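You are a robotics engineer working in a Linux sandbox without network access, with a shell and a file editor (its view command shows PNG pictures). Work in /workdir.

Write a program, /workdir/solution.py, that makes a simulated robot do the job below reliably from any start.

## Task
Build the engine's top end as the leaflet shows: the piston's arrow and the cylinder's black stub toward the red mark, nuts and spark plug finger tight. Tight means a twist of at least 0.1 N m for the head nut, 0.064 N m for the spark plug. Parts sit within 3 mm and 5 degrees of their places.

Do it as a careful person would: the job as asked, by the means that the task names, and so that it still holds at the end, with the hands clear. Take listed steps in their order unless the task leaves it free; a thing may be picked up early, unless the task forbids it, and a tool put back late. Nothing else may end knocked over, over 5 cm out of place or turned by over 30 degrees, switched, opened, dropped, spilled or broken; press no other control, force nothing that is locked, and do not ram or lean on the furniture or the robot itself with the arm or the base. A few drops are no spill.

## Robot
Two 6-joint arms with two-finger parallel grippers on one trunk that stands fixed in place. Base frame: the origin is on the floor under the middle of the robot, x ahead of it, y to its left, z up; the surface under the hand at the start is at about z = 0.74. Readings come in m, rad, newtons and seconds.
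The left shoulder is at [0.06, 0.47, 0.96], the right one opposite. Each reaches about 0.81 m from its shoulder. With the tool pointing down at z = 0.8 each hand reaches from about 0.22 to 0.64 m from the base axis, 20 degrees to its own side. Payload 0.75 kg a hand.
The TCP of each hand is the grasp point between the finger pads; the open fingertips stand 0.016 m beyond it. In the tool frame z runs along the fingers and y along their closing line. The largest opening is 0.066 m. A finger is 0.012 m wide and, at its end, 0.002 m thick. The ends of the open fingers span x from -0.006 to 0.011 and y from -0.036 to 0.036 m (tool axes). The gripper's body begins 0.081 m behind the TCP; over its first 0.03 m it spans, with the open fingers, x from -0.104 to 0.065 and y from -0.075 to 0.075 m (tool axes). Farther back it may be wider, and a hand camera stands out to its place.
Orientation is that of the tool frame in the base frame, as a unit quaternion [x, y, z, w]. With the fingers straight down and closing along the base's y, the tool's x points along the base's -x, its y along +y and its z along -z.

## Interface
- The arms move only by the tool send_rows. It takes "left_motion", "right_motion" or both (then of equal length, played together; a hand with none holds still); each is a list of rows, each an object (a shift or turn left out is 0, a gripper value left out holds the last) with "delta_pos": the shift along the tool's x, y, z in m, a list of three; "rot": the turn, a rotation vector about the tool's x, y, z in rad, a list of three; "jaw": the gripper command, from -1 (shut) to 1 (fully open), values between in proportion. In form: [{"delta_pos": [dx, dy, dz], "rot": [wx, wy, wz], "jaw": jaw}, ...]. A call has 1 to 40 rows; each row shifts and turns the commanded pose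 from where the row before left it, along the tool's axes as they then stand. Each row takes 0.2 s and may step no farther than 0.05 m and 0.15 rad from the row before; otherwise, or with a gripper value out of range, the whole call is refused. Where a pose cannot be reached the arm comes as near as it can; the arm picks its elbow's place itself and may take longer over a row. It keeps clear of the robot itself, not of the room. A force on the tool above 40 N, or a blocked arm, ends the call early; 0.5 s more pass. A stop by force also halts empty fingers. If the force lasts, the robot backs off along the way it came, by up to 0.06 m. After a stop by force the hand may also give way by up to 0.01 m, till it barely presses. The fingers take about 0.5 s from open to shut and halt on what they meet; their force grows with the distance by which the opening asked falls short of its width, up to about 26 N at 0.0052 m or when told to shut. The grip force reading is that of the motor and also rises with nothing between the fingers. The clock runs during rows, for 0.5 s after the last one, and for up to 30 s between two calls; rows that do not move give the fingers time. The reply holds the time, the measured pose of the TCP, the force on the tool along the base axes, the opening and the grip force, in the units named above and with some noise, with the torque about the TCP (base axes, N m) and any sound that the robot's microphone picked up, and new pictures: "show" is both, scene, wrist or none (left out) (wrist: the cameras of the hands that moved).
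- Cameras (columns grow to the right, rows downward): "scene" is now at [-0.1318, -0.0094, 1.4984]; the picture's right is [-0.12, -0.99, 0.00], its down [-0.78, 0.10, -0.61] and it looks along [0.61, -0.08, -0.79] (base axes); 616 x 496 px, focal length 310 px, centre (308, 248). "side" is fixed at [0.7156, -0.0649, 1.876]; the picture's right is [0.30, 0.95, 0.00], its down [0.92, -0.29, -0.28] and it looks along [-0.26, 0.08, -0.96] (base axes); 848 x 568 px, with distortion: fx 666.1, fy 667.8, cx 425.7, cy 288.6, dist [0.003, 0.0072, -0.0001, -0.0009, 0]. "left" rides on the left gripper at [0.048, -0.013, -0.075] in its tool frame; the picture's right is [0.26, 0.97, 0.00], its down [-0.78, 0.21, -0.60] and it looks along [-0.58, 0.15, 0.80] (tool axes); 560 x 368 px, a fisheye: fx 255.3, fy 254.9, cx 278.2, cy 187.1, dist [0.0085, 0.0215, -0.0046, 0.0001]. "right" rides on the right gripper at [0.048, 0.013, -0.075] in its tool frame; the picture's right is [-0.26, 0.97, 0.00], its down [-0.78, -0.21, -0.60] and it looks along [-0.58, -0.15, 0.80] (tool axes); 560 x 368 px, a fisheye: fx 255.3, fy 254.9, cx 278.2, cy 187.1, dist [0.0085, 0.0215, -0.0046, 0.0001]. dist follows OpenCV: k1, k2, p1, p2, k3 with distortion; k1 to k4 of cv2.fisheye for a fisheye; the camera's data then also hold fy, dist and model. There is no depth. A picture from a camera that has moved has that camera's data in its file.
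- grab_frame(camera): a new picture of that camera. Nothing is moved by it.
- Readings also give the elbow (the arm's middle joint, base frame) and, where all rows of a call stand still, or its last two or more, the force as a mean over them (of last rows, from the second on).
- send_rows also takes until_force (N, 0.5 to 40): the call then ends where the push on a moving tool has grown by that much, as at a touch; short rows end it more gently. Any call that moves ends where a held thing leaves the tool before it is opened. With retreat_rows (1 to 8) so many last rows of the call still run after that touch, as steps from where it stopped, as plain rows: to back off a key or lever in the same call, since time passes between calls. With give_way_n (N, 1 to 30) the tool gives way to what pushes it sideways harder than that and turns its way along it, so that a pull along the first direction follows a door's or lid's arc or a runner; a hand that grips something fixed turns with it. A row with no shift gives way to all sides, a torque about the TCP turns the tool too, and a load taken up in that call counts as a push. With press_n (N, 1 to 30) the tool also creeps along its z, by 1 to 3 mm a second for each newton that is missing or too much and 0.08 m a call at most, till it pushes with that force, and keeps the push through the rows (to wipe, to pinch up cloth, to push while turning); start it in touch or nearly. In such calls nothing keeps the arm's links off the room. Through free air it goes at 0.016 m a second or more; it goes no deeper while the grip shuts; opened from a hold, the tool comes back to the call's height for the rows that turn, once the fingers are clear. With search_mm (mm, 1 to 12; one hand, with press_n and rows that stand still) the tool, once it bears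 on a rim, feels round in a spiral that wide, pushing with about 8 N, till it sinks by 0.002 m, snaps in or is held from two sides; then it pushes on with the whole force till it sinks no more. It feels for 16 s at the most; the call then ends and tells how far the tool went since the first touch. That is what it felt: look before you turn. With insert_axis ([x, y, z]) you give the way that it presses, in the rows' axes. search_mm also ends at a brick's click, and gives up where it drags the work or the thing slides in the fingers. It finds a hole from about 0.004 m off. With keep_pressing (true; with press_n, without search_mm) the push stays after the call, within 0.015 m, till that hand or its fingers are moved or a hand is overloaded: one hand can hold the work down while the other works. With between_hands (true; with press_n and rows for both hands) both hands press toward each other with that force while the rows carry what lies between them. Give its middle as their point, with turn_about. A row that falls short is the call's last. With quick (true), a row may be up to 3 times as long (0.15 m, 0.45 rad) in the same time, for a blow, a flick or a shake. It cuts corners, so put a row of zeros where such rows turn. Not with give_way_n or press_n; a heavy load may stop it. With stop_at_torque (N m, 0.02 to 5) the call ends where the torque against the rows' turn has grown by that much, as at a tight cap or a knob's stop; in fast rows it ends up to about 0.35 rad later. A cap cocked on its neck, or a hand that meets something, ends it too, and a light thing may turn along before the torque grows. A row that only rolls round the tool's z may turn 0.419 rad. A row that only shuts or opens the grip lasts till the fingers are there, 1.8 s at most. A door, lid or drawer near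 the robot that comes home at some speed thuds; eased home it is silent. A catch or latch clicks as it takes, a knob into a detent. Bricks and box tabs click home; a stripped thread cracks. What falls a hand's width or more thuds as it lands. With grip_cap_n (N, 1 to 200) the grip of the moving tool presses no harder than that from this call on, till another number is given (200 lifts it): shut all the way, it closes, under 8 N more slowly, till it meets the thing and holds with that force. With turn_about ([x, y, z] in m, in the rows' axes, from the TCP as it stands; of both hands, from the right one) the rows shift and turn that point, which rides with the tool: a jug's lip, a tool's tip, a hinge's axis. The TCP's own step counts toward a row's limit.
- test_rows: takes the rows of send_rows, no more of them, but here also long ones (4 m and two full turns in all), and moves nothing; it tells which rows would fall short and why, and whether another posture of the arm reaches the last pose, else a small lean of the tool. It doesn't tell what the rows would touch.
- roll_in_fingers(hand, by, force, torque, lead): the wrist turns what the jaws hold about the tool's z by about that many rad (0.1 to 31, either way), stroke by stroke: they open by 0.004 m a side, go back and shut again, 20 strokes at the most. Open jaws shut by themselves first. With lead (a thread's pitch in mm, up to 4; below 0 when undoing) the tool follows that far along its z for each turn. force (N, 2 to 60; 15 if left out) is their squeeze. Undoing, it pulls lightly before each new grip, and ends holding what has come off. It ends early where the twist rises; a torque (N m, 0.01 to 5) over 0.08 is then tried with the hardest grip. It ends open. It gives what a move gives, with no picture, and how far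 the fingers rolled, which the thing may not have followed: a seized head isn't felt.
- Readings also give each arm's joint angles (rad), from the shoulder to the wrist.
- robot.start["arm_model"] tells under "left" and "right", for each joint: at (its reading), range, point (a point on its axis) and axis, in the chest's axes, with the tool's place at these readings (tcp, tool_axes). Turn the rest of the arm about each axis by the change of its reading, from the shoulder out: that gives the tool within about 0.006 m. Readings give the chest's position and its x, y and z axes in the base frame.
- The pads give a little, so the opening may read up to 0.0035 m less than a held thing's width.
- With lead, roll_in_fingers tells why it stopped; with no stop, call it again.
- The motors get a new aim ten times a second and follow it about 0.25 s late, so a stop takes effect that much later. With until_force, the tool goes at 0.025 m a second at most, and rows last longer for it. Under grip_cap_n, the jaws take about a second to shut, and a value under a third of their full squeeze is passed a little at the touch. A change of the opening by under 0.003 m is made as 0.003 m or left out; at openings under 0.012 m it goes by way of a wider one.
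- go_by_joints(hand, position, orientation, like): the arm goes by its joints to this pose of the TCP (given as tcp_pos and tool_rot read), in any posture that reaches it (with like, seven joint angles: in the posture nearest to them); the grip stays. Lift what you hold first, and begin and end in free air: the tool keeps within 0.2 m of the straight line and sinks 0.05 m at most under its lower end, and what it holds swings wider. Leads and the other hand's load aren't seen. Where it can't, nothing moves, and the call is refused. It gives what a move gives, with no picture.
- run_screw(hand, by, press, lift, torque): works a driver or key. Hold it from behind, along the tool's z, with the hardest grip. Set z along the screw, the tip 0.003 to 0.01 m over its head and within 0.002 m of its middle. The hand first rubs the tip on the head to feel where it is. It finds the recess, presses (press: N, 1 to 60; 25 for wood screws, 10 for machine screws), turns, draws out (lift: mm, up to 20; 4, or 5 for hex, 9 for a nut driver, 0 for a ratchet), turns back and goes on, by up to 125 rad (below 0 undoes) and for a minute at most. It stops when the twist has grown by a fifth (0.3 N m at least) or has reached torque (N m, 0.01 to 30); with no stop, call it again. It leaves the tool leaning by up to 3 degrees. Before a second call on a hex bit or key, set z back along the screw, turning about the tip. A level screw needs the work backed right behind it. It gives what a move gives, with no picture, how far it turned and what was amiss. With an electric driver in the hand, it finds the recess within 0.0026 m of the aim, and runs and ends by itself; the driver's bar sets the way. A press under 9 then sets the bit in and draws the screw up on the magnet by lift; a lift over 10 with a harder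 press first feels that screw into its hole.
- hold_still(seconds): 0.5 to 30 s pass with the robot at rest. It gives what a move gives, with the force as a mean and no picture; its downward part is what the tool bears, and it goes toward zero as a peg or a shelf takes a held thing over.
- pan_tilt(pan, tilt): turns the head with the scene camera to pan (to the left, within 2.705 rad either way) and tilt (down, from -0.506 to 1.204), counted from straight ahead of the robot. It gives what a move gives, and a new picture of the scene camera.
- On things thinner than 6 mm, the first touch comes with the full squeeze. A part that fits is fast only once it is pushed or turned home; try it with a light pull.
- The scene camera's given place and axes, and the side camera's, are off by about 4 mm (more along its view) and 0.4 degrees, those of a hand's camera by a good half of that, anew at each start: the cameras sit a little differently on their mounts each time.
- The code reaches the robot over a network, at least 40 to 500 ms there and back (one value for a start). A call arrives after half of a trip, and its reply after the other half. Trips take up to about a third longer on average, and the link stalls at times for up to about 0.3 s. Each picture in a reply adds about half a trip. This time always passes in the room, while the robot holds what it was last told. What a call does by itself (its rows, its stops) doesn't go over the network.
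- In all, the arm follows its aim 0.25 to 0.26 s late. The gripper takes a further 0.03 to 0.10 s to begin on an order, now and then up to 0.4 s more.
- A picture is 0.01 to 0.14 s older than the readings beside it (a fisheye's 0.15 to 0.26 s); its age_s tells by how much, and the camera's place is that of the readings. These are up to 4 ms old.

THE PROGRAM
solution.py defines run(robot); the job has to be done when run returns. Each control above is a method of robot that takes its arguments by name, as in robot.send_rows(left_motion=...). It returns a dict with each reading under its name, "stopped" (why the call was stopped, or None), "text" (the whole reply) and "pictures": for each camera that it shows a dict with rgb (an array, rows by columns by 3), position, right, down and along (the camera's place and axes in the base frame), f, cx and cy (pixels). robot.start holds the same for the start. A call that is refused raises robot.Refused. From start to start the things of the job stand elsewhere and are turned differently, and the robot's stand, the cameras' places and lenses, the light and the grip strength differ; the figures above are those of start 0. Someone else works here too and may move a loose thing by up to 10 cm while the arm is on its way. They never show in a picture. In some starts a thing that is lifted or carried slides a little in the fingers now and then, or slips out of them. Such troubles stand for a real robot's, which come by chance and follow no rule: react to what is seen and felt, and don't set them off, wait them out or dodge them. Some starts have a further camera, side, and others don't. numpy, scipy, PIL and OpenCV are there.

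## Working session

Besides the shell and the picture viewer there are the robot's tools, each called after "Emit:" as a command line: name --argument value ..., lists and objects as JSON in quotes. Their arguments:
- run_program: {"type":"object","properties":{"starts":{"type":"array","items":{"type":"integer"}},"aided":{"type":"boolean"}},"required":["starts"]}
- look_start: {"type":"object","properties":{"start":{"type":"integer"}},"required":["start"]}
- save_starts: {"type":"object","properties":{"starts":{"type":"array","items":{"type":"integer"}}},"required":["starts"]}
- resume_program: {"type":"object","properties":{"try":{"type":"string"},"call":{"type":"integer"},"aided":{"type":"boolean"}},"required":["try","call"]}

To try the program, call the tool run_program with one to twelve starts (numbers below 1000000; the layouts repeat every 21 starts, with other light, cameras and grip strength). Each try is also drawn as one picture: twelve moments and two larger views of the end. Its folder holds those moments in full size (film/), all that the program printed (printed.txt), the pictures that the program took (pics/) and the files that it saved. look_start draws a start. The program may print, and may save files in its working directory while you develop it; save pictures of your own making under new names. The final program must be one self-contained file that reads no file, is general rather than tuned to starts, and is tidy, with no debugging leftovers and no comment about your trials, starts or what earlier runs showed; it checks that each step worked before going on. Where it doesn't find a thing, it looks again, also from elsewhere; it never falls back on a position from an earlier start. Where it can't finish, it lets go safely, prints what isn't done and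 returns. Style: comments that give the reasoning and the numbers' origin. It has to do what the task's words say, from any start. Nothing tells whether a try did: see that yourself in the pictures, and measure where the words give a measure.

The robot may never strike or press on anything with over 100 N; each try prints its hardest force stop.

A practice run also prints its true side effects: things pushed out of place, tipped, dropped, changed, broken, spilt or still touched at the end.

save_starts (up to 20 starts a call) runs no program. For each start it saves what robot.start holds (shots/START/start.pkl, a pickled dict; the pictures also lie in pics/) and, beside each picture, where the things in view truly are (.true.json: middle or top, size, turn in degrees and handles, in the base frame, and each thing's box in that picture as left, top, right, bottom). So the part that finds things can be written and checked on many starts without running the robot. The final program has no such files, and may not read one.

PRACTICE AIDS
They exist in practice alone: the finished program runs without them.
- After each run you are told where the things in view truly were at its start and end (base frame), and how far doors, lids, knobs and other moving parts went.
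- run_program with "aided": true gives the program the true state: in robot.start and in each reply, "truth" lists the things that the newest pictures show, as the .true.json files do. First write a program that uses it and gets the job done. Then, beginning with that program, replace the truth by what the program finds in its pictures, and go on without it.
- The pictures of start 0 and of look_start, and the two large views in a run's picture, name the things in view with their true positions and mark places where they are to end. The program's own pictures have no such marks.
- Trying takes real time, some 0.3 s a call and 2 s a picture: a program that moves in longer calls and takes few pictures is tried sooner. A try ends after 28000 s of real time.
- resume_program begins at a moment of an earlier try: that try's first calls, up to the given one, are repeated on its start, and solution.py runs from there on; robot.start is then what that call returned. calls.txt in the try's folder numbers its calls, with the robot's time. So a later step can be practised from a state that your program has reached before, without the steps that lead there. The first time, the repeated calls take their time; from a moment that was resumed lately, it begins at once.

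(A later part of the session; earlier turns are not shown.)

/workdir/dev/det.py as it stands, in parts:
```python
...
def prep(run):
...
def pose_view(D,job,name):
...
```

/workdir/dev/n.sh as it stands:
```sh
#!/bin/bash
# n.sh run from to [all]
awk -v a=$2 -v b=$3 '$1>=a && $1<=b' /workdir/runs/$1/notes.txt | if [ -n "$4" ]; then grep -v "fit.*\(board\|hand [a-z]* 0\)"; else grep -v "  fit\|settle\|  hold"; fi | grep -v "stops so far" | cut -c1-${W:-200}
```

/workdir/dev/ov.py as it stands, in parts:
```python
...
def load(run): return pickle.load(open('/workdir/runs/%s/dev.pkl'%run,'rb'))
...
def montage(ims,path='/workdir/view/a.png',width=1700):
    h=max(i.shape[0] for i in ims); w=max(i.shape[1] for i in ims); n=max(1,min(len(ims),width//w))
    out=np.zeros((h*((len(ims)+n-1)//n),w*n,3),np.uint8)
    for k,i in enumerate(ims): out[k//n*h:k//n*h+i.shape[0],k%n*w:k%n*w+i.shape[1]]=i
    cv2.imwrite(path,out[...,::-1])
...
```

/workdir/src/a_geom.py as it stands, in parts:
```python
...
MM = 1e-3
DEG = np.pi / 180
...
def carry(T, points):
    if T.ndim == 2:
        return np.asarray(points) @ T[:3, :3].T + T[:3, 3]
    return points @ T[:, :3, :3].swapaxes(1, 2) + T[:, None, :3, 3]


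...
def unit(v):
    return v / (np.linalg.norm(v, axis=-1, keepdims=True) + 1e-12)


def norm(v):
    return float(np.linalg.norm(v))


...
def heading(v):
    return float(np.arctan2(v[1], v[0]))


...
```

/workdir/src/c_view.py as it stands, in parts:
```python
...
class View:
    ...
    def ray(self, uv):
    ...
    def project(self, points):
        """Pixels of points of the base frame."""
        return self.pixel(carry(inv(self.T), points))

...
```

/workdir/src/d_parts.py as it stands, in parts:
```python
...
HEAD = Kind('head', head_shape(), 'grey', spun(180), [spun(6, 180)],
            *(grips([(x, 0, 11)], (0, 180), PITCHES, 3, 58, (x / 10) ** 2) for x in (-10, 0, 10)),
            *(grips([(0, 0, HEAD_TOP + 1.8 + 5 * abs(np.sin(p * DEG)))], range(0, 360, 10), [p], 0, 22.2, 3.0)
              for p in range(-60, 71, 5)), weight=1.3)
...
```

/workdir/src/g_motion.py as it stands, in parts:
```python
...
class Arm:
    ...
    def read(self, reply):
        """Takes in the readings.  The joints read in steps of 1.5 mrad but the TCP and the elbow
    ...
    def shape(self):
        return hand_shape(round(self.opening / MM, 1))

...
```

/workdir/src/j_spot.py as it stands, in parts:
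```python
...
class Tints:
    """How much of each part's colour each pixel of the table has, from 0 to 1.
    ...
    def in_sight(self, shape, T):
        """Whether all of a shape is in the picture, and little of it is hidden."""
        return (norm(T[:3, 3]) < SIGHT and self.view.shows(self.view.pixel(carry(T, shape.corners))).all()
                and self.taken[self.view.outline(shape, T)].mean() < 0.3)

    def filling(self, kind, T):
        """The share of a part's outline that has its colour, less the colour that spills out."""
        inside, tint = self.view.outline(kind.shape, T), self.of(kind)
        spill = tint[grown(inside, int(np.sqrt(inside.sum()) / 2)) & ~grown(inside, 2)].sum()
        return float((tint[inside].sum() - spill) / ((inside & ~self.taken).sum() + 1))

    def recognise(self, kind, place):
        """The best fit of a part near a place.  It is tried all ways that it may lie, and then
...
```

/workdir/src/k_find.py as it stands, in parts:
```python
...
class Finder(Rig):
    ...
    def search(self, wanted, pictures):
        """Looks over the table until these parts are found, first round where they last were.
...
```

View /workdir/view/a.png

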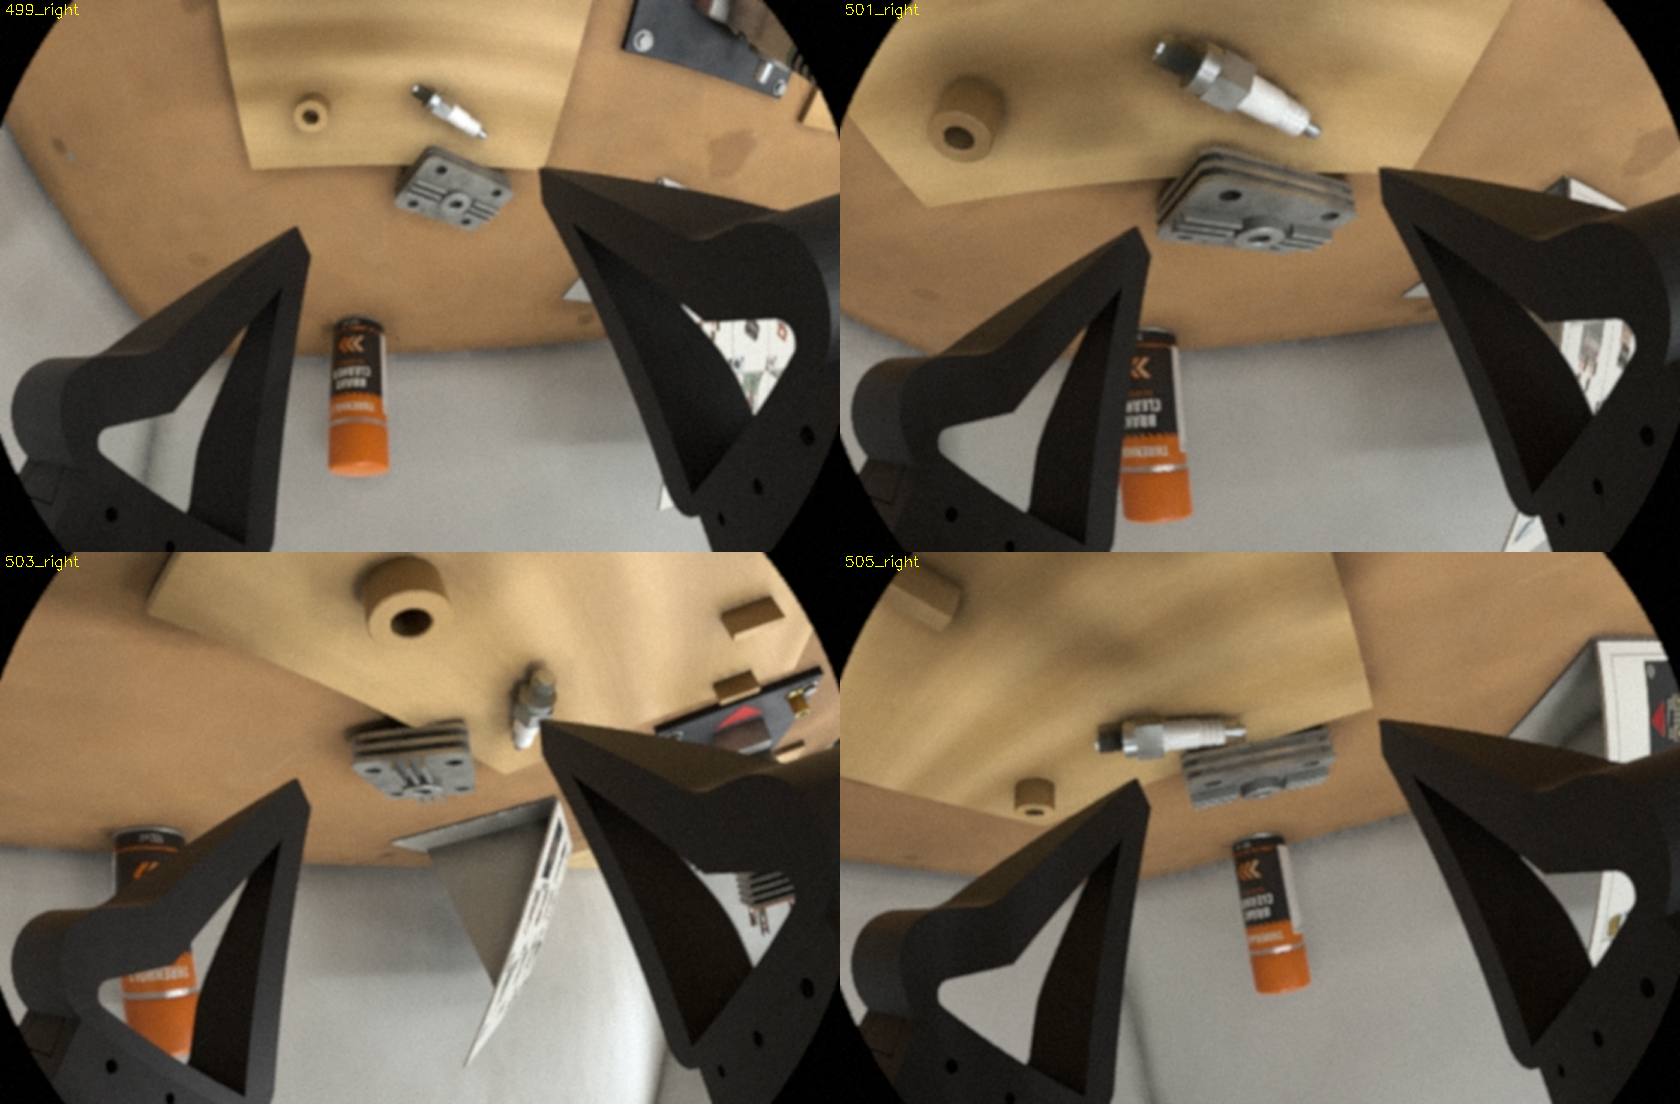

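```bash
cd /workdir; export OMP_NUM_THREADS=1; cat > /tmp/t1.py <<'E'
exec(open('/workdir/dev/det.py').read())
D,job,truth=prep('018_start38')
t=[t for t in truth if t['name']=='cylinder head'][0]; print(t['centre'])
for name in [k for k in D['pics'] if '455'<k<'530']:
    v=pose_view(D,job,name)
    tints=Tints(v,job.bounds,job.engine.T)
    f=tints.recognise(HEAD,np.array(t['centre']))
    if f.count:
        T=v.T@f.T; ray=unit(carry(T,HEAD.shape.middle)-v.T[:3,3])
        print(name,'%.2f fill %.2f'%(f.score,tints.filling(HEAD,f.T)),tints.in_sight(HEAD.shape,f.T),f.good,'slope %.0f dist %.2f'%(np.arcsin(-ray[2])/DEG,norm(f.T[:3,3])),(carry(T,HEAD.shape.middle)-t['centre'])/MM,heading(T[:3,0])/DEG,np.arccos(T[2,2])/DEG)
E
python /tmp/t1.py; cat src/g_motion.py | sed -n 1,160p
```

```text
[0.76, -0.252, 0.758]
455_right 0.58 fill 0.73 True True slope 51 dist 0.31 [ 1.319 -2.453 -0.603] 62.849699474131306 8.192041614200022
457_right 0.33 fill 0.59 False False slope 35 dist 0.45 [ 0.544 -2.367  0.794] 61.61293420548144 8.563000200624847
459_right 0.35 fill 0.56 False False slope 39 dist 0.38 [8.348 8.047 7.318] 163.6244965184668 2.3390677594909333
461_right 0.42 fill 0.54 True False slope 32 dist 0.18 [ 0.156 -2.855  0.067] 63.86952065671146 9.05834549921808
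463_right 0.43 fill 0.35 True False slope 22 dist 0.22 [-0.564 -3.646 -1.027] 61.533983113398946 8.075344401492295
465_right 0.44 fill 0.58 True False slope 22 dist 0.22 [ 0.466 -2.18  -0.474] 62.23374059478319 5.034643281740188
467_right 0.54 fill 0.73 True False slope 50 dist 0.31 [ 1.457 -2.393 -0.253] 62.89238726432827 8.042501727269999
469_right 0.39 fill 0.49 True False slope 33 dist 0.18 [ 0.118 -2.481 -1.627] 62.9626992895412 6.495555405370809
471_right 0.43 fill 0.43 True False slope 23 dist 0.22 [ 1.643 -1.878 -2.671] 60.06865315565433 9.573213049952153
473_right 0.42 fill 0.57 True False slope 22 dist 0.22 [-0.581 -1.603 -0.101] 62.762959870339934 4.963715543891686
475_right 0.56 fill 0.73 True True slope 51 dist 0.31 [ 1.244 -2.332 -0.083] 63.06455491564672 8.206132407499817
477_right 0.44 fill 0.57 True False slope 33 dist 0.18 [ 1.728 -2.111 -1.673] 62.88047858292442 10.073011278747982
479_right 0.53 fill 0.41 True False slope 21 dist 0.22 [ 1.188 -1.729 -1.211] 61.77304447775557 8.89803130060952
481_right 0.41 fill 0.59 True False slope 21 dist 0.22 [-0.918 -1.399  0.099] 62.205242738592986 5.119309438052903
483_right 0.57 fill 0.73 True True slope 51 dist 0.31 [ 1.773 -2.324 -0.568] 63.02214547766347 8.057832216349295
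485_right 0.40 fill 0.51 True False slope 32 dist 0.18 [-0.184 -2.327 -1.589] 63.97317458599732 12.656683099287443
487_right 0.54 fill 0.40 True False slope 22 dist 0.22 [ 0.347 -2.389 -0.719] 62.541310501524684 9.268298035747971
489_right 0.44 fill 0.52 True False slope 22 dist 0.22 [-1.333 -1.986 -2.702] 60.76063879008586 15.5372056464038
491_right 0.56 fill 0.73 True True slope 51 dist 0.31 [ 1.496 -2.332 -0.301] 62.852124411476865 8.226983265918749
493_right 0.46 fill 0.56 True False slope 32 dist 0.18 [ 1.068 -2.432 -0.596] 62.65593200662478 9.14407321013775
495_right 0.50 fill 0.44 True False slope 22 dist 0.22 [ 1.855 -1.866 -2.182] 60.678995768134754 9.1858175986624
497_right 0.42 fill 0.59 True False slope 21 dist 0.22 [-0.612 -1.86   0.113] 61.71509941826079 5.086775513610902
499_right 0.57 fill 0.74 True True slope 51 dist 0.31 [ 1.512 -2.292 -0.29 ] 62.87722712636481 8.272659766360324
501_right 0.49 fill 0.58 True False slope 34 dist 0.18 [ 0.864 -2.525 -0.481] 62.62770926655805 9.256588425766868
503_right 0.56 fill 0.39 True False slope 22 dist 0.22 [ 1.038 -2.208 -0.801] 62.53481655290036 9.20361908803184
505_right 0.40 fill 0.56 True False slope 22 dist 0.22 [-1.448 -1.441  0.389] 62.120683514408604 5.214099640006115
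507_right 0.58 fill 0.73 True True slope 51 dist 0.32 [ 1.438 -2.529 -0.259] 62.6513839522253 8.327582391048388
509_right 0.42 fill 0.57 True False slope 33 dist 0.18 [ 0.908 -2.754 -0.684] 64.17248400153647 8.911982403750338
511_right 0.56 fill 0.41 True False slope 22 dist 0.22 [ 0.524 -2.56  -0.547] 62.570984735340154 9.265888376145877
513_right 0.39 fill 0.55 True False slope 23 dist 0.22 [-0.504 -1.94  -0.066] 62.09156574170339 4.9762049185439095
515_right 0.55 fill 0.73 True False slope 51 dist 0.31 [ 1.129 -2.503  0.043] 62.91696002316106 8.397038615977557
517_right 0.42 fill 0.57 True False slope 34 dist 0.18 [-0.213 -2.924 -0.02 ] 64.46336095832606 9.134270574419808
519_right 0.45 fill 0.31 True False slope 23 dist 0.22 [-0.183 -0.408 -3.974] 67.33322748808476 12.587203520177423
521_right 0.41 fill 0.56 True False slope 22 dist 0.22 [-0.572 -1.781  0.057] 62.049305952166925 4.841545271277822
523_right 0.57 fill 0.73 True True slope 51 dist 0.31 [ 1.803 -2.269 -0.789] 63.072440598213035 8.150954378901309
525_right 0.49 fill 0.58 True False slope 34 dist 0.18 [ 0.974 -2.518 -0.636] 62.78800915830786 9.17040932492723
527_right 0.57 fill 0.37 True False slope 22 dist 0.22 [ 0.807 -2.24  -0.786] 62.887002926007945 9.307965483414806
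529_right 0.40 fill 0.55 True False slope 22 dist 0.22 [-0.379 -1.967 -0.086] 62.497945485464214 4.827523915967805

# ----------------------------------------------------------------------------------------------
# Moving an arm.  Its true joint angles are those read, plus a fixed offset, plus a sag that grows
# with the torque of gravity, plus a slop that changes as it travels.  Friction holds each joint
# until its command is ahead by a certain play, so the command leads on the side that it moves to.
# ----------------------------------------------------------------------------------------------

OFFSET = np.array([1.5, 1.5, 1.5, 2.5, 2.0, 3.0]) * DEG     # the tool is off by 2 to 6 degrees
SAG = np.array([0.0, 2.0, 5.0, 5.0, 5.0, 0.0]) * 1e-3       # rad per N m; mean and spread alike
SLOP = np.array([0.7, 0.9, 1.3, 2.5, 2.2, 3.0]) * 1e-3      # rad, what the other two leave over
SLOP_TRAVEL = 0.3                                           # rad of travel in which it is renewed
PLAY = np.array([2.0, 5.5, 6.5, 5.0, 4.0, 3.5]) * 1e-3      # rad to either side, and for the
PLAY_BY_LOAD = np.array([0, 1.7, 0, 0, 0, 0]) * 1e-3        # shoulder more for each N m it bears
STIFFNESS = np.array([150.0, 110, 250, 35, 60, 12])         # N m per rad, from the torque readings
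REST_LEAD = np.array([0, -0.008, 0, 0, 0, 0])               # the arm rests a little below its command
ROW_LIMITS = np.array([0.048, 0.145])                       # m and rad, just under the interface's
GENTLE = 0.08       # share of those limits at which the arm stops without overshooting
# Under this angle of the elbow, and with a load, the friction of shoulder and elbow reads as more
# than the 40 N that stop a move, if they turn opposite ways.
STRETCHED = 0.7
LINK = Shape().prism(box(76, 76), -30, 300, edges='').done()


class Trouble(Exception):
    """A step that didn't work; it may be tried anew."""


class Arm:
    def __init__(self, belief, side, start):
        self.belief, self.side = belief, side
        self.error = np.r_[np.zeros(6), SAG * 0.7, np.zeros(6)]
        belief.enrol(self, np.diag(np.r_[OFFSET, SAG + 1e-6, SLOP] ** 2))
        self.held, self.grasp, self.width = None, None, 0.0     # a part, its pose in the tool's frame
        self.q, self.way_out = None, None       # way_out: a pose to back off to, among guides
        self.read(start)
        self.halt()
        self.lens = View(start['pictures'][side])
        mount = inv(tool_pose(side, self.q)) @ self.lens.told
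        self.camera = Frame(belief, mount, doubt(2.5, 0.3), self)
        self.lens.blank(self.lens.covered([(hand_shape(66), inv(mount))], 12))

    def read(self, reply):
        """Takes in the readings.  The joints read in steps of 1.5 mrad but the TCP and the elbow
        to 0.1 mm, so all are fitted together."""
        side = self.side
        coarse = np.array(reply[side + '_joint angles'])[[0, 1, 3, 4, 5, 6]] * MIRROR[side]
        _, fore, tool = links(side, coarse)
        R = Rotation.from_quat(reply[side + '_tool_rot']).as_matrix()
        misses = np.r_[reply[side + '_tcp_pos'] - tool[:3, 3], turn_of(R @ tool[:3, :3].T),
                       reply[side + '_elbow'] - fore[:3, 3], np.zeros(6)]
        elbow = joint_slopes(side, coarse, fore[:3, 3])[:3] * (np.arange(6) < 2)
        slopes = np.vstack([joint_slopes(side, coarse), elbow, np.eye(6)])
        weights = 1 / np.repeat([0.1e-3, 0.8e-3, 0.1e-3, 0.55e-3], [3, 3, 3, 6])
        q = coarse + np.linalg.lstsq(slopes * weights[:, None], misses * weights, rcond=None)[0]
        if self.q is not None:
            self._renew_slop(np.exp(-norm(q - self.q) / SLOP_TRAVEL / 2))
        self.q, self.gravity = q, gravity_torques(side, q, self.weight)
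        self.opening = reply[side + '_grip_width']
        self.torque = np.array(reply[side + '_ft_torque'])
        self._pose = None

    def _renew_slop(self, kept):
        P, i = self.belief.P, np.arange(self.slot.stop - 6, self.slot.stop)
        P[i] *= kept
        P[:, i] *= kept
        P[i, i] += SLOP ** 2 * (1 - kept ** 2)
        self.error[12:] *= kept

    @property
    def bias(self):
        return self.error[:6] + self.error[6:12] * self.gravity + self.error[12:]

    @property
    def true_q(self):
        return self.q + self.bias

    @property
    def T(self):
        if self._pose is None:
            self._pose = tool_pose(self.side, self.true_q)
        return self._pose

    def slopes(self, size):
        own = adjoint(pose(R=self.T[:3, :3].T)) @ joint_slopes(self.side, self.true_q)
        J = np.zeros((6, size))
        J[:, self.slot] = np.c_[own, own * self.gravity, own]
        return J

    def absorb(self, change):
        self.error, self._pose = self.error + change, None

    @property
    def shape(self):
        return hand_shape(round(self.opening / MM, 1))

    def body(self, q=None):
        """The arm as shapes with their poses, to keep clear of and to look past."""
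        upper, fore, tool = links(self.side, self.true_q if q is None else q)
        return [(self.shape, tool), (LINK, fore), (LINK, upper)]

    @property
    def weight(self):
        return 0.0 if self.held is None else self.held.kind.weight

    def strain(self, q, weight=0.0):
        return strain(q - self.error[:6], weight)

    def halt(self):
        """Takes note that the command now lies where the arm is."""
        self.aim, self.meant, self.way = self.q.copy(), self.true_q, np.zeros(6)

    def anchor(self):
        """Rows are steps, and their small errors add up.  At rest in free air the command is no
        farther from the arm than friction allows; what seems to be more is put down to them."""
        middle, play = self.q + self.lead(self.q), 1.2 * self.play(self.q)
        self.aim = np.clip(self.aim, middle - play, middle + play)

    def play(self, q):
        return PLAY + PLAY_BY_LOAD * np.abs(gravity_torques(self.side, q, self.weight))

    def lead(self, q, force=np.zeros(3)):
        """By how much the command must lead to bear what is held, and to press with a force."""
        return REST_LEAD + joint_slopes(self.side, q)[:3].T @ (force + self.weight * Z) / STIFFNESS

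    def rows_to(self, aim, pace):
        """Rows that take the command to these joint angles, at a share of the top speed."""
        count = 1
        while True:
            poses = tool_pose(self.side, np.linspace(self.aim, aim, count + 1))
            steps = np.array([change_between(a, b) for a, b in zip(poses, poses[1:])])
            sizes = np.linalg.norm(steps.reshape(-1, 2, 3), axis=2) / ROW_LIMITS
            size = max(sizes.max(), np.abs(aim - self.aim).max() / count / 0.2) / pace
            if size <= 1:
                self.aim = aim
                return [{'delta_pos': s[:3].tolist(), 'rot': s[3:].tolist()} for s in steps]
            count = max(count + 1, int(count * size))

    def rows_along(self, path, pace, force=np.zeros(3)):
        """Rows that take the true joints along a path, pressing with a force (N, base axes).

        Where joints turn round, a row of its own takes up most of their play first, so that all
        set out together.  In a stretched arm, a joint that stands still is eased off.
        """
        rows = []
        for goal in path:
            idle = self.way * (min(goal[2], self.meant[2]) > STRETCHED)
            way = np.where(np.abs(goal - self.meant) > 0.2e-3, np.sign(goal - self.meant), idle)
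            play = self.play(goal)
            if (np.abs(way - self.way) * play).max() > 0.012:
                aim = self.meant + self.lead(self.meant, force) + (0.85 * way + 0.15 * self.way) * play
                rows += self.rows_to(aim - self.bias, max(pace, 2 * GENTLE))
            rows += self.rows_to(goal + self.lead(goal, force) + way * play - self.bias, pace)
            self.meant, self.way = goal, way
        return rows
```

```bash
cd /workdir; grep -H "TROUBLE\|SLID" runs/01[4-8]_*/notes.txt | grep -v "isn't to be found" | sed 's/runs\///; s/\/notes.txt//' | cut -c1-150 | head -120
```

```text
014_start0: 301  714 TROUBLE stopped in row 7 (left hand): the force on the tool passed its limit at 40 N (the readings are from after the stop); the 
014_start1: 555 1615 TROUBLE the plug isn't where it was
014_start1: 565 1651 TROUBLE the plug isn't where it was
014_start2: 173  453 TROUBLE no grip on the pin
014_start3: 193  477 TROUBLE the pin isn't to be seen in the fingers
014_start5: 511 1462 TROUBLE stopped in row 35 (right hand): the held thing left the tool; the commanded pose is now the measured one
014_start6: 127  327 TROUBLE stopped in row 7 (left hand): the held thing left the tool; the commanded pose is now the measured one
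014_start8: 235  602 TROUBLE the pin isn't to be seen in the fingers
016_start0: 112  269 TROUBLE the piston has slipped out
016_start0: 424 1058 TROUBLE the head has slipped out
016_start0: 747 2020   hold [0.436 0.565] SLID [0.8 -0.3 -3.3 -1.2 -3.3 -2.0]
016_start0:1057 2911   hold [0.329 0.495] SLID [4.9 -2.7 -0.9 -0.0 -1.3 13.4]
016_start1: 159  489   hold [0.46  0.583] SLID [-0.5 2.3 -1.9 -2.3 -6.1 1.6]
016_start1: 199  612 TROUBLE the pin doesn't go in
016_start1: 204  620   hold [0.444 0.591] SLID [0.6 -0.2 2.1 0.3 7.8 -1.9]
016_start1: 261  793 TROUBLE the pin isn't to be seen on the engine
016_start10: 743 2036 TROUBLE the fingers missed the nut
016_start10: 768 2105 TROUBLE the fingers missed the nut
016_start10: 793 2174 TROUBLE the fingers missed the nut
016_start10: 820 2253 TROUBLE the nut has slipped out
016_start12: 847 2523 TROUBLE the fingers missed the nut
016_start12: 873 2604 TROUBLE the fingers missed the nut
016_start12: 903 2701 TROUBLE the fingers missed the nut
016_start12: 932 2795 TROUBLE the fingers missed the nut
016_start17: 244  603 TROUBLE the left arm is stopped on its way
016_start17: 247  608 TROUBLE the left arm is stopped on its way
016_start17: 250  618   hold [0.164 0.628] SLID [1.0 -13.1 0.5 -15.0 -0.5 0.9]
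016_start20: 149  338 TROUBLE the piston has slipped out
016_start5: 389 1009   hold [0.519 0.692] SLID [-0.6 -0.0 -4.1 2.7 -1.2 -0.6]
016_start5: 966 2866   hold [0.248 0.492] SLID [-4.5 2.6 -0.4 -0.5 -0.6 -10.5]
018_start38: 361  910 TROUBLE the head gasket has slipped out
018_start41: 325  813 TROUBLE the cylinder has slipped out
018_start43: 720 1952 TROUBLE the nut has slipped out
018_start44: 179  520   hold [0.475 0.611 0.614] SLID [1.3 -1.8 0.1 -4.7 -3.9 -0.2]
018_start45: 120  316 TROUBLE the piston has slipped out
018_start45: 141  369 TROUBLE the piston has slipped out
018_start45: 226  618 TROUBLE the piston doesn't go in
018_start45: 451 1200   hold [0.272 0.468 0.324] SLID [0.1 -0.1 -5.6 -0.5 1.0 -0.1]
018_start49: 368  933   hold [0.428 0.586 0.585] SLID [2.0 0.3 -3.2 0.4 -4.8 0.8]
018_start50: 330  840 TROUBLE the head has slipped out
018_start51: 753 2203 TROUBLE the nut isn't where it was
018_start55: 210  583   hold [0.36  0.562 0.575] SLID [0.7 -0.9 -14.3 1.0 -3.1 0.7]
018_start55: 330  906   hold [0.453 0.655 0.654] SLID [3.3 -1.0 1.2 -1.1 -4.7 0.6]
018_start55: 337  934 TROUBLE the cylinder sticks on its way in
018_start55: 354  981   hold [0.458 0.592 0.502] SLID [1.4 -0.2 0.0 -0.1 -0.9 0.5]
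018_start55: 369 1036 TROUBLE the cylinder sticks on its way in
018_start55: 371 1040   hold [0.358 0.634] SLID [2.9 0.1 1.5 0.1 -4.2 -0.1]
018_start55: 405 1156 TROUBLE the cylinder sticks on its way in
018_start55: 407 1159   hold [0.283 0.465] SLID [0.0 0.0 0.0 0.0 0.0 0.0]
018_start55: 441 1276 TROUBLE the cylinder sticks on its way in
018_start58: 764 2190 TROUBLE the nut has slipped out
018_start60: 199  532   hold [0.34  0.341 0.616] SLID [1.4 1.3 -13.0 -1.5 -2.2 1.4]
018_start60: 221  575 TROUBLE the pin sticks on its way in
018_start60: 267  688 TROUBLE the pin doesn't go in
018_start60: 303  775   hold [0.498 0.542 0.633] SLID [-0.7 0.8 7.2 3.1 3.9 -0.9]
018_start60: 318  814 TROUBLE the pin doesn't go in
018_start60: 371  946   hold [0.477 0.546 0.612] SLID [-0.2 0.5 3.9 0.6 -0.7 -0.1]
018_start60: 375  957 TROUBLE the pin doesn't go in
```

```bash
cd /workdir; for a in "018_start45 108 122" "018_start45 132 142" "016_start0 102 113" "016_start20 138 150" "016_start0 412 425" "018_start50 318 331" "018_start41 312 326" "018_start38 350 362"; do set -- $a; echo "== $1"; W=190 dev/n.sh $1 $2 $3 | grep -v "settle\|inspect\|plan\| fit "; awk -v a=$3 'NR>=a-4 && NR<=a' runs/$1/calls.txt | cut -c1-170; done
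```

```text
== 018_start45
 118  311 grip piston right at[ 1.  2. 27.] az60 p60 width 0.0346 off [0.1 -0.1 -0.5 0.1 -0.2 0.1] [0.0 -1.0 -0.6 0.1 -0.0 0.1] TRUE [   2. -131.   17.] yaw 56.0/56 tilt 0/0 est-true [-2.8 -
 120  316 STOPPED stopped in row 6 (right hand): the held thing left the tool; the comma [5.0, -1.1, 4.8] [0.2, -0.1, 0.2]
 120  316 TROUBLE the piston has slipped out
118 311.4 s send_rows
119 313.4 s send_rows
120 315.7 s send_rows
121 317.6 s send_rows
122 321.7 s send_rows
== 018_start45
 140  366 grip piston right at[ 1.  2. 27.] az60 p60 width 0.0346 off [0.4 -0.0 1.2 0.1 -0.1 -0.1] [0.3 -1.1 1.8 0.3 0.0 0.0] TRUE [  16. -123.   17.] yaw 47.0/47 tilt 0/0 est-true [-4.4  0.
 141  369 STOPPED stopped in row 7 (right hand): the held thing left the tool; the comma [-0.9, -0.2, 0.3] [-2.5, -1.6, 0.9]
 141  369 TROUBLE the piston has slipped out
138 364.4 s send_rows
139 365.4 s send_rows
140 366.4 s send_rows
141 369.0 s send_rows
142 371.0 s send_rows
== 016_start0
 109  261 grip piston left at[ 2. -0. 27.] az-10 p50 width 0.0345 off [-0.5 -0.5 -1.0 -0.1 0.2 -0.1] [-1.1 0.6 -0.3 -0.1 0.1 -0.1] TRUE [-129.  154.   17.] yaw 2.0/2 tilt 0/0 est-true [5.9 2
 112  269 STOPPED stopped in row 14 (left hand): the held thing left the tool; the commanded pose is now the measured one
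 112  269 TEXT stopped in row 14 (left hand): the held thing left the tool; the commanded pose is now the measured one
 112  269 TROUBLE the piston has slipped out
109 260.7 s send_rows
110 262.9 s send_rows
111 264.7 s send_rows
112 268.6 s send_rows
113 270.4 s send_rows
== 016_start20
 145  330 grip piston right at[ 1.  2. 27.] az60 p55 width 0.0346 off [-0.0 -0.0 -0.3 0.2 0.5 0.3] [-0.1 -0.9 0.7 0.4 0.3 0.4] TRUE [  21. -156.   17.] yaw 60.0/59 tilt 0/0 est-true [-4.  -4
 148  335 bring piston 2.807
 149  338 STOPPED stopped in row 4 (right hand): the held thing left the tool; the commanded pose is now the measured one
 149  338 TEXT stopped in row 4 (right hand): the held thing left the tool; the commanded pose is now the measured one
 149  338 TROUBLE the piston has slipped out
146 332.3 s send_rows
147 334.0 s send_rows
148 334.8 s send_rows
149 337.6 s send_rows
150 339.4 s send_rows
== 016_start0
 423 1056 grip head right at[-1.  0.  8.] az180 p30 width 0.0578 off [-0.0 -0.5 -0.1 -0.4 0.1 -0.5] [-0.5 -0.1 0.5 -0.4 0.1 -0.4] TRUE [163.  91.  21.] yaw -33.0/147 tilt 0/0 est-true [ 6.3 
 424 1058 STOPPED stopped in row 7 (right hand): the held thing left the tool; the commanded pose is now the measured one
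 424 1058 TEXT stopped in row 7 (right hand): the held thing left the tool; the commanded pose is now the measured one
 424 1058 TROUBLE the head has slipped out
421 1053.7 s send_rows
422 1054.7 s send_rows
423 1055.7 s send_rows
424 1058.3 s send_rows
425 1060.7 s send_rows
== 018_start50
 328  836 grip head right at[ 0.  0. 20.] az30 p-35 width 0.0206 off [-0.4 0.1 -0.6 0.2 0.2 0.2] [0.0 -0.4 -0.2 0.3 0.4 0.1] TRUE [ -0. -65.  19.] yaw 100.0/92 tilt 1/0 est-true [0.7 1.9 0.3
 330  840 STOPPED stopped in row 7 (right hand): the held thing left the tool; the comma [4.9, -0.1, 3.5] [-2.3, -4.2, -0.7]
 330  840 TROUBLE the head has slipped out
327 834.4 s send_rows
328 835.5 s send_rows
329 837.7 s send_rows
330 840.4 s send_rows
331 843.6 s send_rows
== 018_start41
 323  808 grip cylinder right at[-7.  0. 38.] az180 p45 width 0.0577 off [-0.8 -0.2 -0.4 0.1 -0.3 -0.3] [-1.4 1.1 0.0 0.1 -0.4 -0.3] TRUE [-102. -158.   27.] yaw -177.0/-178 tilt 0/0 est-tru
 325  813 STOPPED stopped in row 7 (right hand): the held thing left the tool; the comma [4.8, -0.7, 5.2] [0.6, -2.3, 1.2]
 325  813 TROUBLE the cylinder has slipped out
322 807.1 s send_rows
323 808.1 s send_rows
324 810.6 s send_rows
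325 812.9 s send_rows
326 817.2 s send_rows
== 018_start38
 357  901 grip head gasket right at[ 3.  0. -2.] az0 p55 width 0.0575 off [0.0 -0.0 -0.1 -0.0 0.0 0.5] [-0.3 -1.2 0.3 0.3 -0.0 0.5] TRUE [183.  16.  23.] yaw -92.0/88 tilt 0/0 est-true [-0.2
 360  906 bring head gasket 2.004
 361  910 STOPPED stopped in row 11 (right hand): the held thing left the tool; the comm [5.6, -0.5, 4.7] [-13.6, -4.8, -3.0]
 361  910 TROUBLE the head gasket has slipped out
 362  911   colour 362_right 0 0
 362  911   colour 362_left 0 0
358 902.8 s send_rows
359 904.7 s send_rows
360 905.6 s send_rows
361 910.1 s send_rows
362 911.0 s send_rows
```

```bash
cd /workdir; cat > /tmp/t2.py <<'E'
import glob,re,collections
rows=collections.defaultdict(list)
for f in sorted(glob.glob('runs/01[0-8]_*/notes.txt')):
    last=None
    for l in open(f):
        m=re.search(r'grip (.*?) (left|right) at\[(.*?)\] az(\S+) p(\S+) width (\S+)',l)
        if m: last=[f.split('/')[1][1:].replace('_start','.'),m.group(2)[0],int(m.group(5)),'']; rows[m.group(1)+(' w%.0f'%(round(float(m.group(6))*100)*10) if m.group(1) in('head','cylinder') else '')].append(last)
        if 'STOPPED' in l and 'held thing left' in l and last: last[3]='OUT'
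        if 'SLID' in l and last: last[3]+='s'
for k,v in rows.items():
    print(k,len(v),' '.join('%d%s'%(r[2],r[3] and '(%s %s)'%(r[3],r[0])) for r in sorted(v,key=lambda r:r[2])))
E
python /tmp/t2.py
```

```text
nut 67 -90 -80(s 16.0) -60 -50 -10 0 0 0 0 10 10 10 10 10 10(OUT 18.58) 20 20 20 20 20 20 20 30 30 30(OUT 18.43) 30 30 30 30 30 40 40(OUT 14.5) 40 40 40 40 40 40 40 40 40 40 40 40 40 40 40 40 40 40 40 50 50 50 50 50 50 50 60 70 70 70 90 90 90(OUT 16.10) 110 120
base gasket 66 -35 -35 -35 -35 -35 -35 -35 -35 -35 -35 -30 -30 -30 35 35 35 35 35 35 35 40 40 40 40 40 40 40 40 40 40 40 40 40 40 40 40 40 40 40 40 45 45 45 55 55 55 55 55 55 55 55 55 55 55 55 55 55 55 55 55 55 55 55 55 55 55
piston 54 -15 -15 -10 -10 0 0 0 0 5 5 5 5 5 15 15 15 15 15 15 15 15 15 20 30(OUT 14.6) 30 30 30 35 35 45 45 45 45 45(s 18.44) 45 50 50(OUT 16.0) 50 50 55 55 55 55 55(OUT 16.20) 55 60 60 60(OUT 18.45) 60(OUT 18.45) 60 65 65 65 65
pin 26 -35 -30 -30 -30 -30(ss 16.1) -30(sss 18.60) -25 -25 -25(s 18.55) -20 -20 -15 30 40 40 40 45 45 45 45 50 50 50 50 50 55
cylinder w60 36 -35 -25 -25 -20 -20 -20 -15 -10 -5 0 5 5 5 5 5 5 15 15 20 30 35 35 35(ssss 18.55) 40 40 40 40 45(OUT 18.41) 50 55 55 55 55 55 55 55
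head gasket 18 -35 -35 -30 -30 -25 -25 -25(s 16.5) -25 -25 -25 -15 -10 -5 -5 -5 50 55(OUT 18.38) 55
head w60 16 -35 -35 -35 -30 -30 -30 -15 -10 -10 -5 -5 25(s 18.45) 25(s 18.49) 30(OUT 16.0) 30 55
plug 9 -90 -80(s 16.5) -80 -80 -80 50 70 70 80(s 16.0)
cylinder w20 4 25(s 16.17) 25 35 40
head w20 3 -40 -35(OUT 18.50) 60
```

```bash
cd /workdir; grep -h "tightened" runs/018_*/printed.txt | awk '{printf "%s:%s ", $1, $5}'; echo; grep "FORCED\|forced" runs/018_start45/notes.txt | cut -c1-220; grep "FORCED\|forced" runs/018_start51/notes.txt | cut -c1-220
```

```text
nut:0.24 nut:0.38 nut:0.22 nut:0.23 plug:0.30 nut:0.23 nut:0.22 nut:0.25 nut:0.28 nut:0.25 nut:0.19 nut:0.26 plug:0.38 nut:0.31 nut:-0.00 nut:0.11 nut:0.18 plug:0.39 nut:0.22 nut:0.26 nut:0.27 nut:0.35 plug:0.41 nut:0.33 nut:0.39 nut:0.33 nut:0.42 plug:0.45 nut:0.28 nut:0.32 nut:0.23 nut:0.11 plug:0.41 nut:0.28 nut:0.25 nut:0.22 nut:0.25 plug:0.31 nut:0.21 nut:0.19 nut:0.22 
 587 1659 stroke 17 12.5/0.25 13.8/0.11 end [-0.2 0.4 0.6 -0.5 0.1 -0.8] left 0.6 FORCED TRUE [ 27.  24. 172.] yaw 180.0/-2
 591 1664 forced 0.3054 1 [0.0 -0.0 0.2 -0.2 0.1 179.1] TRUE [ 27.  24. 172.] yaw 180.0/89 tilt 0/0 est-true [-3.1  0.8 -0. ]
 673 1985 stroke 17 12.5/0.12 13.5/0.04 end [-1.2 0.4 -0.0 -0.1 -0.0 -1.1] left 0.7 FORCED TRUE [-25. -18. 172.] yaw 56.0/-19
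 677 1990 forced 0.05795 1 [0.0 -0.1 0.4 -0.2 0.1 174.3] TRUE [-25. -18. 172.] yaw 56.0/84 tilt 0/0 est-true [-2.2  0.8  0.2]
 682 2002 stroke 18 13.4/0.10 end [0.0 0.2 -0.4 0.1 -0.2 -1.0] left 0.4 FORCED TRUE [-25. -18. 172.] yaw 55.0/84 
 686 2008 forced 0.04351 2 [0.0 -0.1 0.4 -0.2 0.1 174.9] TRUE [-25. -18. 172.] yaw 55.0/85 tilt 0/0 est-true [-2.1  0.8  0.1]
 690 2017 stroke 19 13.3/0.06 end [-0.9 0.2 0.1 -0.1 -0.6 -1.3] left 0.4 FORCED TRUE [-25. -18. 172.] yaw 55.0/85 
 694 2023 forced -0.004441 3 [0.0 -0.1 0.2 -0.3 0.2 173.2] TRUE [-25. -18. 172.] yaw 55.0/83 tilt 0/0 est-true [-2.1  0.9 -0.1]
 792 2332 stroke 17 12.7/0.16 13.9/0.08 end [-1.0 0.2 -0.4 0.1 -0.2 -0.7] left 1.1 FORCED TRUE [ 27. -18. 172.] yaw 52.0/-29
 796 2337 forced 0.1494 1 [-0.0 -0.1 0.7 0.0 0.0 115.0] TRUE [ 27. -18. 172.] yaw 52.0/25 tilt 0/0 est-true [-2.2  0.9  0.6]
 802 2352 stroke 18 13.1/0.16 14.0/0.10 end [0.6 0.4 0.1 0.0 -0.1 -0.8] left 0.7 FORCED TRUE [ 27. -18. 172.] yaw 51.0/25 
 806 2358 forced 0.1561 2 [-0.0 -0.0 0.6 -0.0 0.0 169.0] TRUE [ 27. -18. 172.] yaw 51.0/79 tilt 0/0 est-true [-2.1  0.9  0.4]
 810 2369 stroke 19 13.6/0.12 end [-0.5 0.1 1.3 0.3 -0.3 -0.6] left 0.6 FORCED TRUE [ 27. -18. 172.] yaw 51.0/79 
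 814 2374 forced 0.1145 3 [-0.0 -0.1 0.9 0.1 0.1 170.2] TRUE [ 27. -18. 172.] yaw 51.0/80 tilt 0/0 est-true [-2.1  0.9  0.7]
 912 2722 stroke 17 12.3/0.17 12.3/-0.16 12.3/-0.17 12.3/-0.16 12.3/-0.13 12.3/-0.04 12.4/0.09 13.4/0.21 end [-1.4 -0.2 0.7 -0.1 0.4 -0.3] left 0.9 FORCED TRUE [-25.  23. 172.] yaw -156.0/-
 916 2727 forced 0.1783 1 [-0.0 0.0 0.4 0.0 0.0 84.3] TRUE [-25.  23. 172.] yaw -156.0/-6 tilt 0/0 est-true [-2.1  1.   0.2]
1029 3068 stroke 14 14.9/-0.06 15.0/-0.13 14.9/-0.09 14.9/-0.05 14.9/-0.03 14.9/-0.02 15.4/0.27 16.9/0.31 end [0.7 0.5 -0.8 -0.5 0.1 -0.8] left 0.5 FORCED TRUE [ -0.   3. 190.] yaw -149.0/-
1033 3073 forced 0.3862 1 [-0.1 0.2 0.5 -0.1 -0.2 90.9] TRUE [ -0.   3. 190.] yaw -149.0/1 tilt 0/0 est-true [-2.4  0.2  1.2]
 506 1417 stroke 17 12.3/0.17 12.9/0.22 13.8/0.09 end [-0.8 -0.0 0.7 -0.1 0.1 -0.5] left 0.3 FORCED TRUE [ 25.  19. 171.] yaw -128.0/-
 510 1422 forced 0.2815 1 [0.1 -0.1 0.2 -0.1 0.0 169.9] TRUE [ 25.  19. 171.] yaw -128.0/80 tilt 0/0 est-true [ 1.  -1.1  0.7]
 624 1815 stroke 17 12.3/0.34 12.6/0.31 13.8/0.13 end [0.4 0.6 1.3 -0.1 0.2 -0.3] left 0.4 FORCED TRUE [-27. -21. 171.] yaw -2.0/-10
 628 1821 forced 0.3246 1 [-0.0 -0.1 -0.1 -0.1 -0.0 176.8] TRUE [-27. -22. 171.] yaw -2.0/87 tilt 0/0 est-true [ 1.9 -1.   0.3]
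 737 2159 stroke 17 12.3/0.21 13.2/0.19 end [-0.8 0.4 -0.8 0.3 -0.0 -1.1] left 0.5 FORCED TRUE [ 25. -23. 171.] yaw 175.0/-1
 741 2164 forced 0.2278 1 [-0.0 0.0 0.2 -0.1 -0.0 175.8] TRUE [ 25. -23. 171.] yaw 175.0/86 tilt 0/0 est-true [ 2.1 -0.9  0.8]
 873 2615 stroke 17 12.0/0.09 12.0/-0.14 12.0/-0.02 12.0/-0.12 12.0/-0.08 12.3/0.12 12.9/0.17 end [-0.2 -0.8 -0.1 0.0 0.3 -0.7] left 0.7 FORCED TRUE [-27.  18. 171.] yaw -133.0/-
 877 2620 forced 0.1061 1 [0.0 -0.0 -0.1 0.0 -0.2 108.2] TRUE [-27.  18. 171.] yaw -133.0/18 tilt 0/0 est-true [ 2.  -0.7  0.4]
 881 2631 stroke 18 13.2/0.22 13.8/0.01 end [0.4 -0.3 -0.0 -0.2 0.2 0.3] left -0.1 FORCED TRUE [-27.  18. 171.] yaw -134.0/1
 885 2637 forced 0.1583 2 [-0.0 -0.1 0.2 -0.1 -0.1 166.1] TRUE [-27.  18. 171.] yaw -134.0/76 tilt 0/0 est-true [ 1.9 -0.7  0.7]
 891 2653 stroke 19 13.2/0.17 13.8/-0.03 end [0.5 -0.5 0.1 -0.3 0.2 0.3] left 0.2 FORCED TRUE [-27.  18. 171.] yaw -134.0/7
 895 2659 forced 0.1052 3 [0.0 0.0 0.2 -0.1 0.1 134.4] TRUE [-27.  18. 171.] yaw -134.0/44 tilt 0/0 est-true [ 2.1 -0.7  0.7]
1008 3005 stroke 14 14.7/-0.04 14.7/-0.10 14.7/-0.15 14.7/-0.08 14.7/-0.02 15.3/0.33 16.8/0.18 end [-1.4 -0.6 -0.4 -0.0 0.2 -0.5] left 0.3 FORCED TRUE [ -1.  -2. 189.] yaw -61.0/-1
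1012 3011 forced 0.4101 1 [-0.0 -0.0 0.1 0.1 -0.1 119.6] TRUE [ -1.  -2. 189.] yaw -61.0/30 tilt 0/0 est-true [ 1.5 -0.7  1.6]
```

```bash
cd /workdir; export OMP_NUM_THREADS=1; grep -n "spotted\|inspect" runs/016_start20/notes.txt | sed -n 10,40p | cut -c1-160; python - <<'E'
import pickle
D=pickle.load(open('/workdir/runs/016_start20/dev.pkl','rb'))
print([k for k in D['pics'] if '148'<k<'215'])
for f in D['fits']:
    if '150'<f['pic']<'170':
        t=[t for t in f['truth'] if t['name']=='piston']
        if t: print(f['pic'],t); break
E
```

```text
44:  29   81   spotted 029_right pin 0.68 TRUE [-242.   -7.   26.] yaw -90.0/-6 tilt 90/9 est-true [ 1.1  1.6 -6.4]
58:  36   96   spotted 036_left cylinder 0.75 TRUE [-406.  149.   36.] yaw -104.0/75 tilt 11/10 est-true [ 2.8  0.7 -0.3]
82:  47  120   spotted 047_right head 0.59 TRUE [ 367. -155.   11.] yaw 158.0/158 tilt 0/1 est-true [-6.4 -0.4  2.6]
88:  50  126   inspect 050_left base gasket 0.76 True [3.243 0.345]
93:  52  130   inspect 052_left base gasket 0.72 True [0.459 0.148]
162: 107  248   inspect 107_right piston 0.70 True [1.366 1.617]
166: 109  251   inspect 109_right piston 0.67 True [0.338 0.381]
184: 133  302   inspect 133_right piston 0.66 True [3.855 0.377]
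189: 135  309   inspect 135_right piston 0.68 True [0.602 0.334]
207: 152  343   spotted 152_right piston 0.60 TRUE [ 52. -88.  17.] yaw 110.0/80 tilt 180/16 est-true [-1.1 -4.4  9.5]
212: 154  349   inspect 154_right piston 0.54 True [ 15.51  121.416]
217: 156  355   inspect 156_right piston 0.38 False False
222: 158  359   inspect 158_right piston 0.39 False False
230: 160  371   inspect 160_right piston 0.27 False False
237: 162  376   spotted 162_right piston 0.53 TRUE [ 52. -88.  17.] yaw 110.0/-99 tilt 180/6 est-true [-3.8 -4.9 10.9]
243: 164  381   inspect 164_right piston 0.45 True [  7.65  122.422]
249: 166  387   inspect 166_right piston 0.43 False False
254: 168  393   inspect 168_right piston 0.50 False False
260: 170  401   spotted 170_right nut 0.68 TRUE [ 37. -37.  16.] yaw -47.0/38 tilt 0/7 est-true [-6.1 -3.4  2.3]
261: 170  401   inspect 170_right piston 0.41 False False
268: 172  406   spotted 172_right piston 0.55 TRUE [ 52. -88.  17.] yaw 110.0/-102 tilt 180/5 est-true [-3.9 -4.4 10.9]
274: 174  411   inspect 174_right piston 0.44 False False
280: 176  417   inspect 176_right piston 0.46 True [6.545 6.46 ]
284: 178  424   inspect 178_right piston 0.53 False False
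290: 180  433   inspect 180_right piston 0.42 False False
297: 182  438   spotted 182_right piston 0.56 TRUE [ 52. -88.  17.] yaw 110.0/142 tilt 180/8 est-true [-3.8 -4.8 10.4]
303: 184  442   inspect 184_right piston 0.44 True [7.642 8.276]
309: 186  448   inspect 186_right piston 0.44 False False
314: 188  453   inspect 188_right piston 0.44 False False
320: 190  462   inspect 190_right piston 0.39 False False
328: 192  467   spotted 192_right piston 0.54 TRUE [ 52. -88.  17.] yaw 110.0/78 tilt 180/10 est-true [-2.2 -4.6 10.3]
['148_right', '152_right', '154_right', '156_right', '158_right', '160_right', '162_right', '164_right', '166_right', '168_right', '170_right', '172_right', '174_right', '176_right', '178_right', '180_right', '182_right', '184_right', '186_right', '188_right', '190_right', '192_right', '194_right', '196_right', '198_right', '200_right', '202_right', '204_right', '206_right', '208_right', '210_right', '212_right', '214_right']
152_right [{'name': 'piston', 'centre': [0.422, -0.151, 0.757], 'size': [0.036, 0.036, 0.034], 'yaw': 110.0, 'tilt': 180, 'foot_top_z': [0.74, 0.774]}]
```

```bash
cd /workdir; export OMP_NUM_THREADS=1; python dev/ov.py 016_start20 152 154 156 158 164 176 -s 1 -n; cat > /tmp/t3.py <<'E'
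exec(open('/workdir/dev/det.py').read())
D,job,truth=prep('016_start20'); ims=[]
for name in ['152_right','154_right','156_right','158_right','164_right','166_right','168_right','176_right']:
    v=pose_view(D,job,name); c=v.project(np.array([0.42,-0.155,0.757])).astype(int); r=50
    c=np.clip(c,r,[v.width-r,v.height-r])
    ims.append(cv2.resize(v.rgb[c[1]-r:c[1]+r,c[0]-r:c[0]+r],None,fx=4,fy=4,interpolation=cv2.INTER_CUBIC))
montage(ims)
E
python /tmp/t3.py
```

```text
(no output)
```

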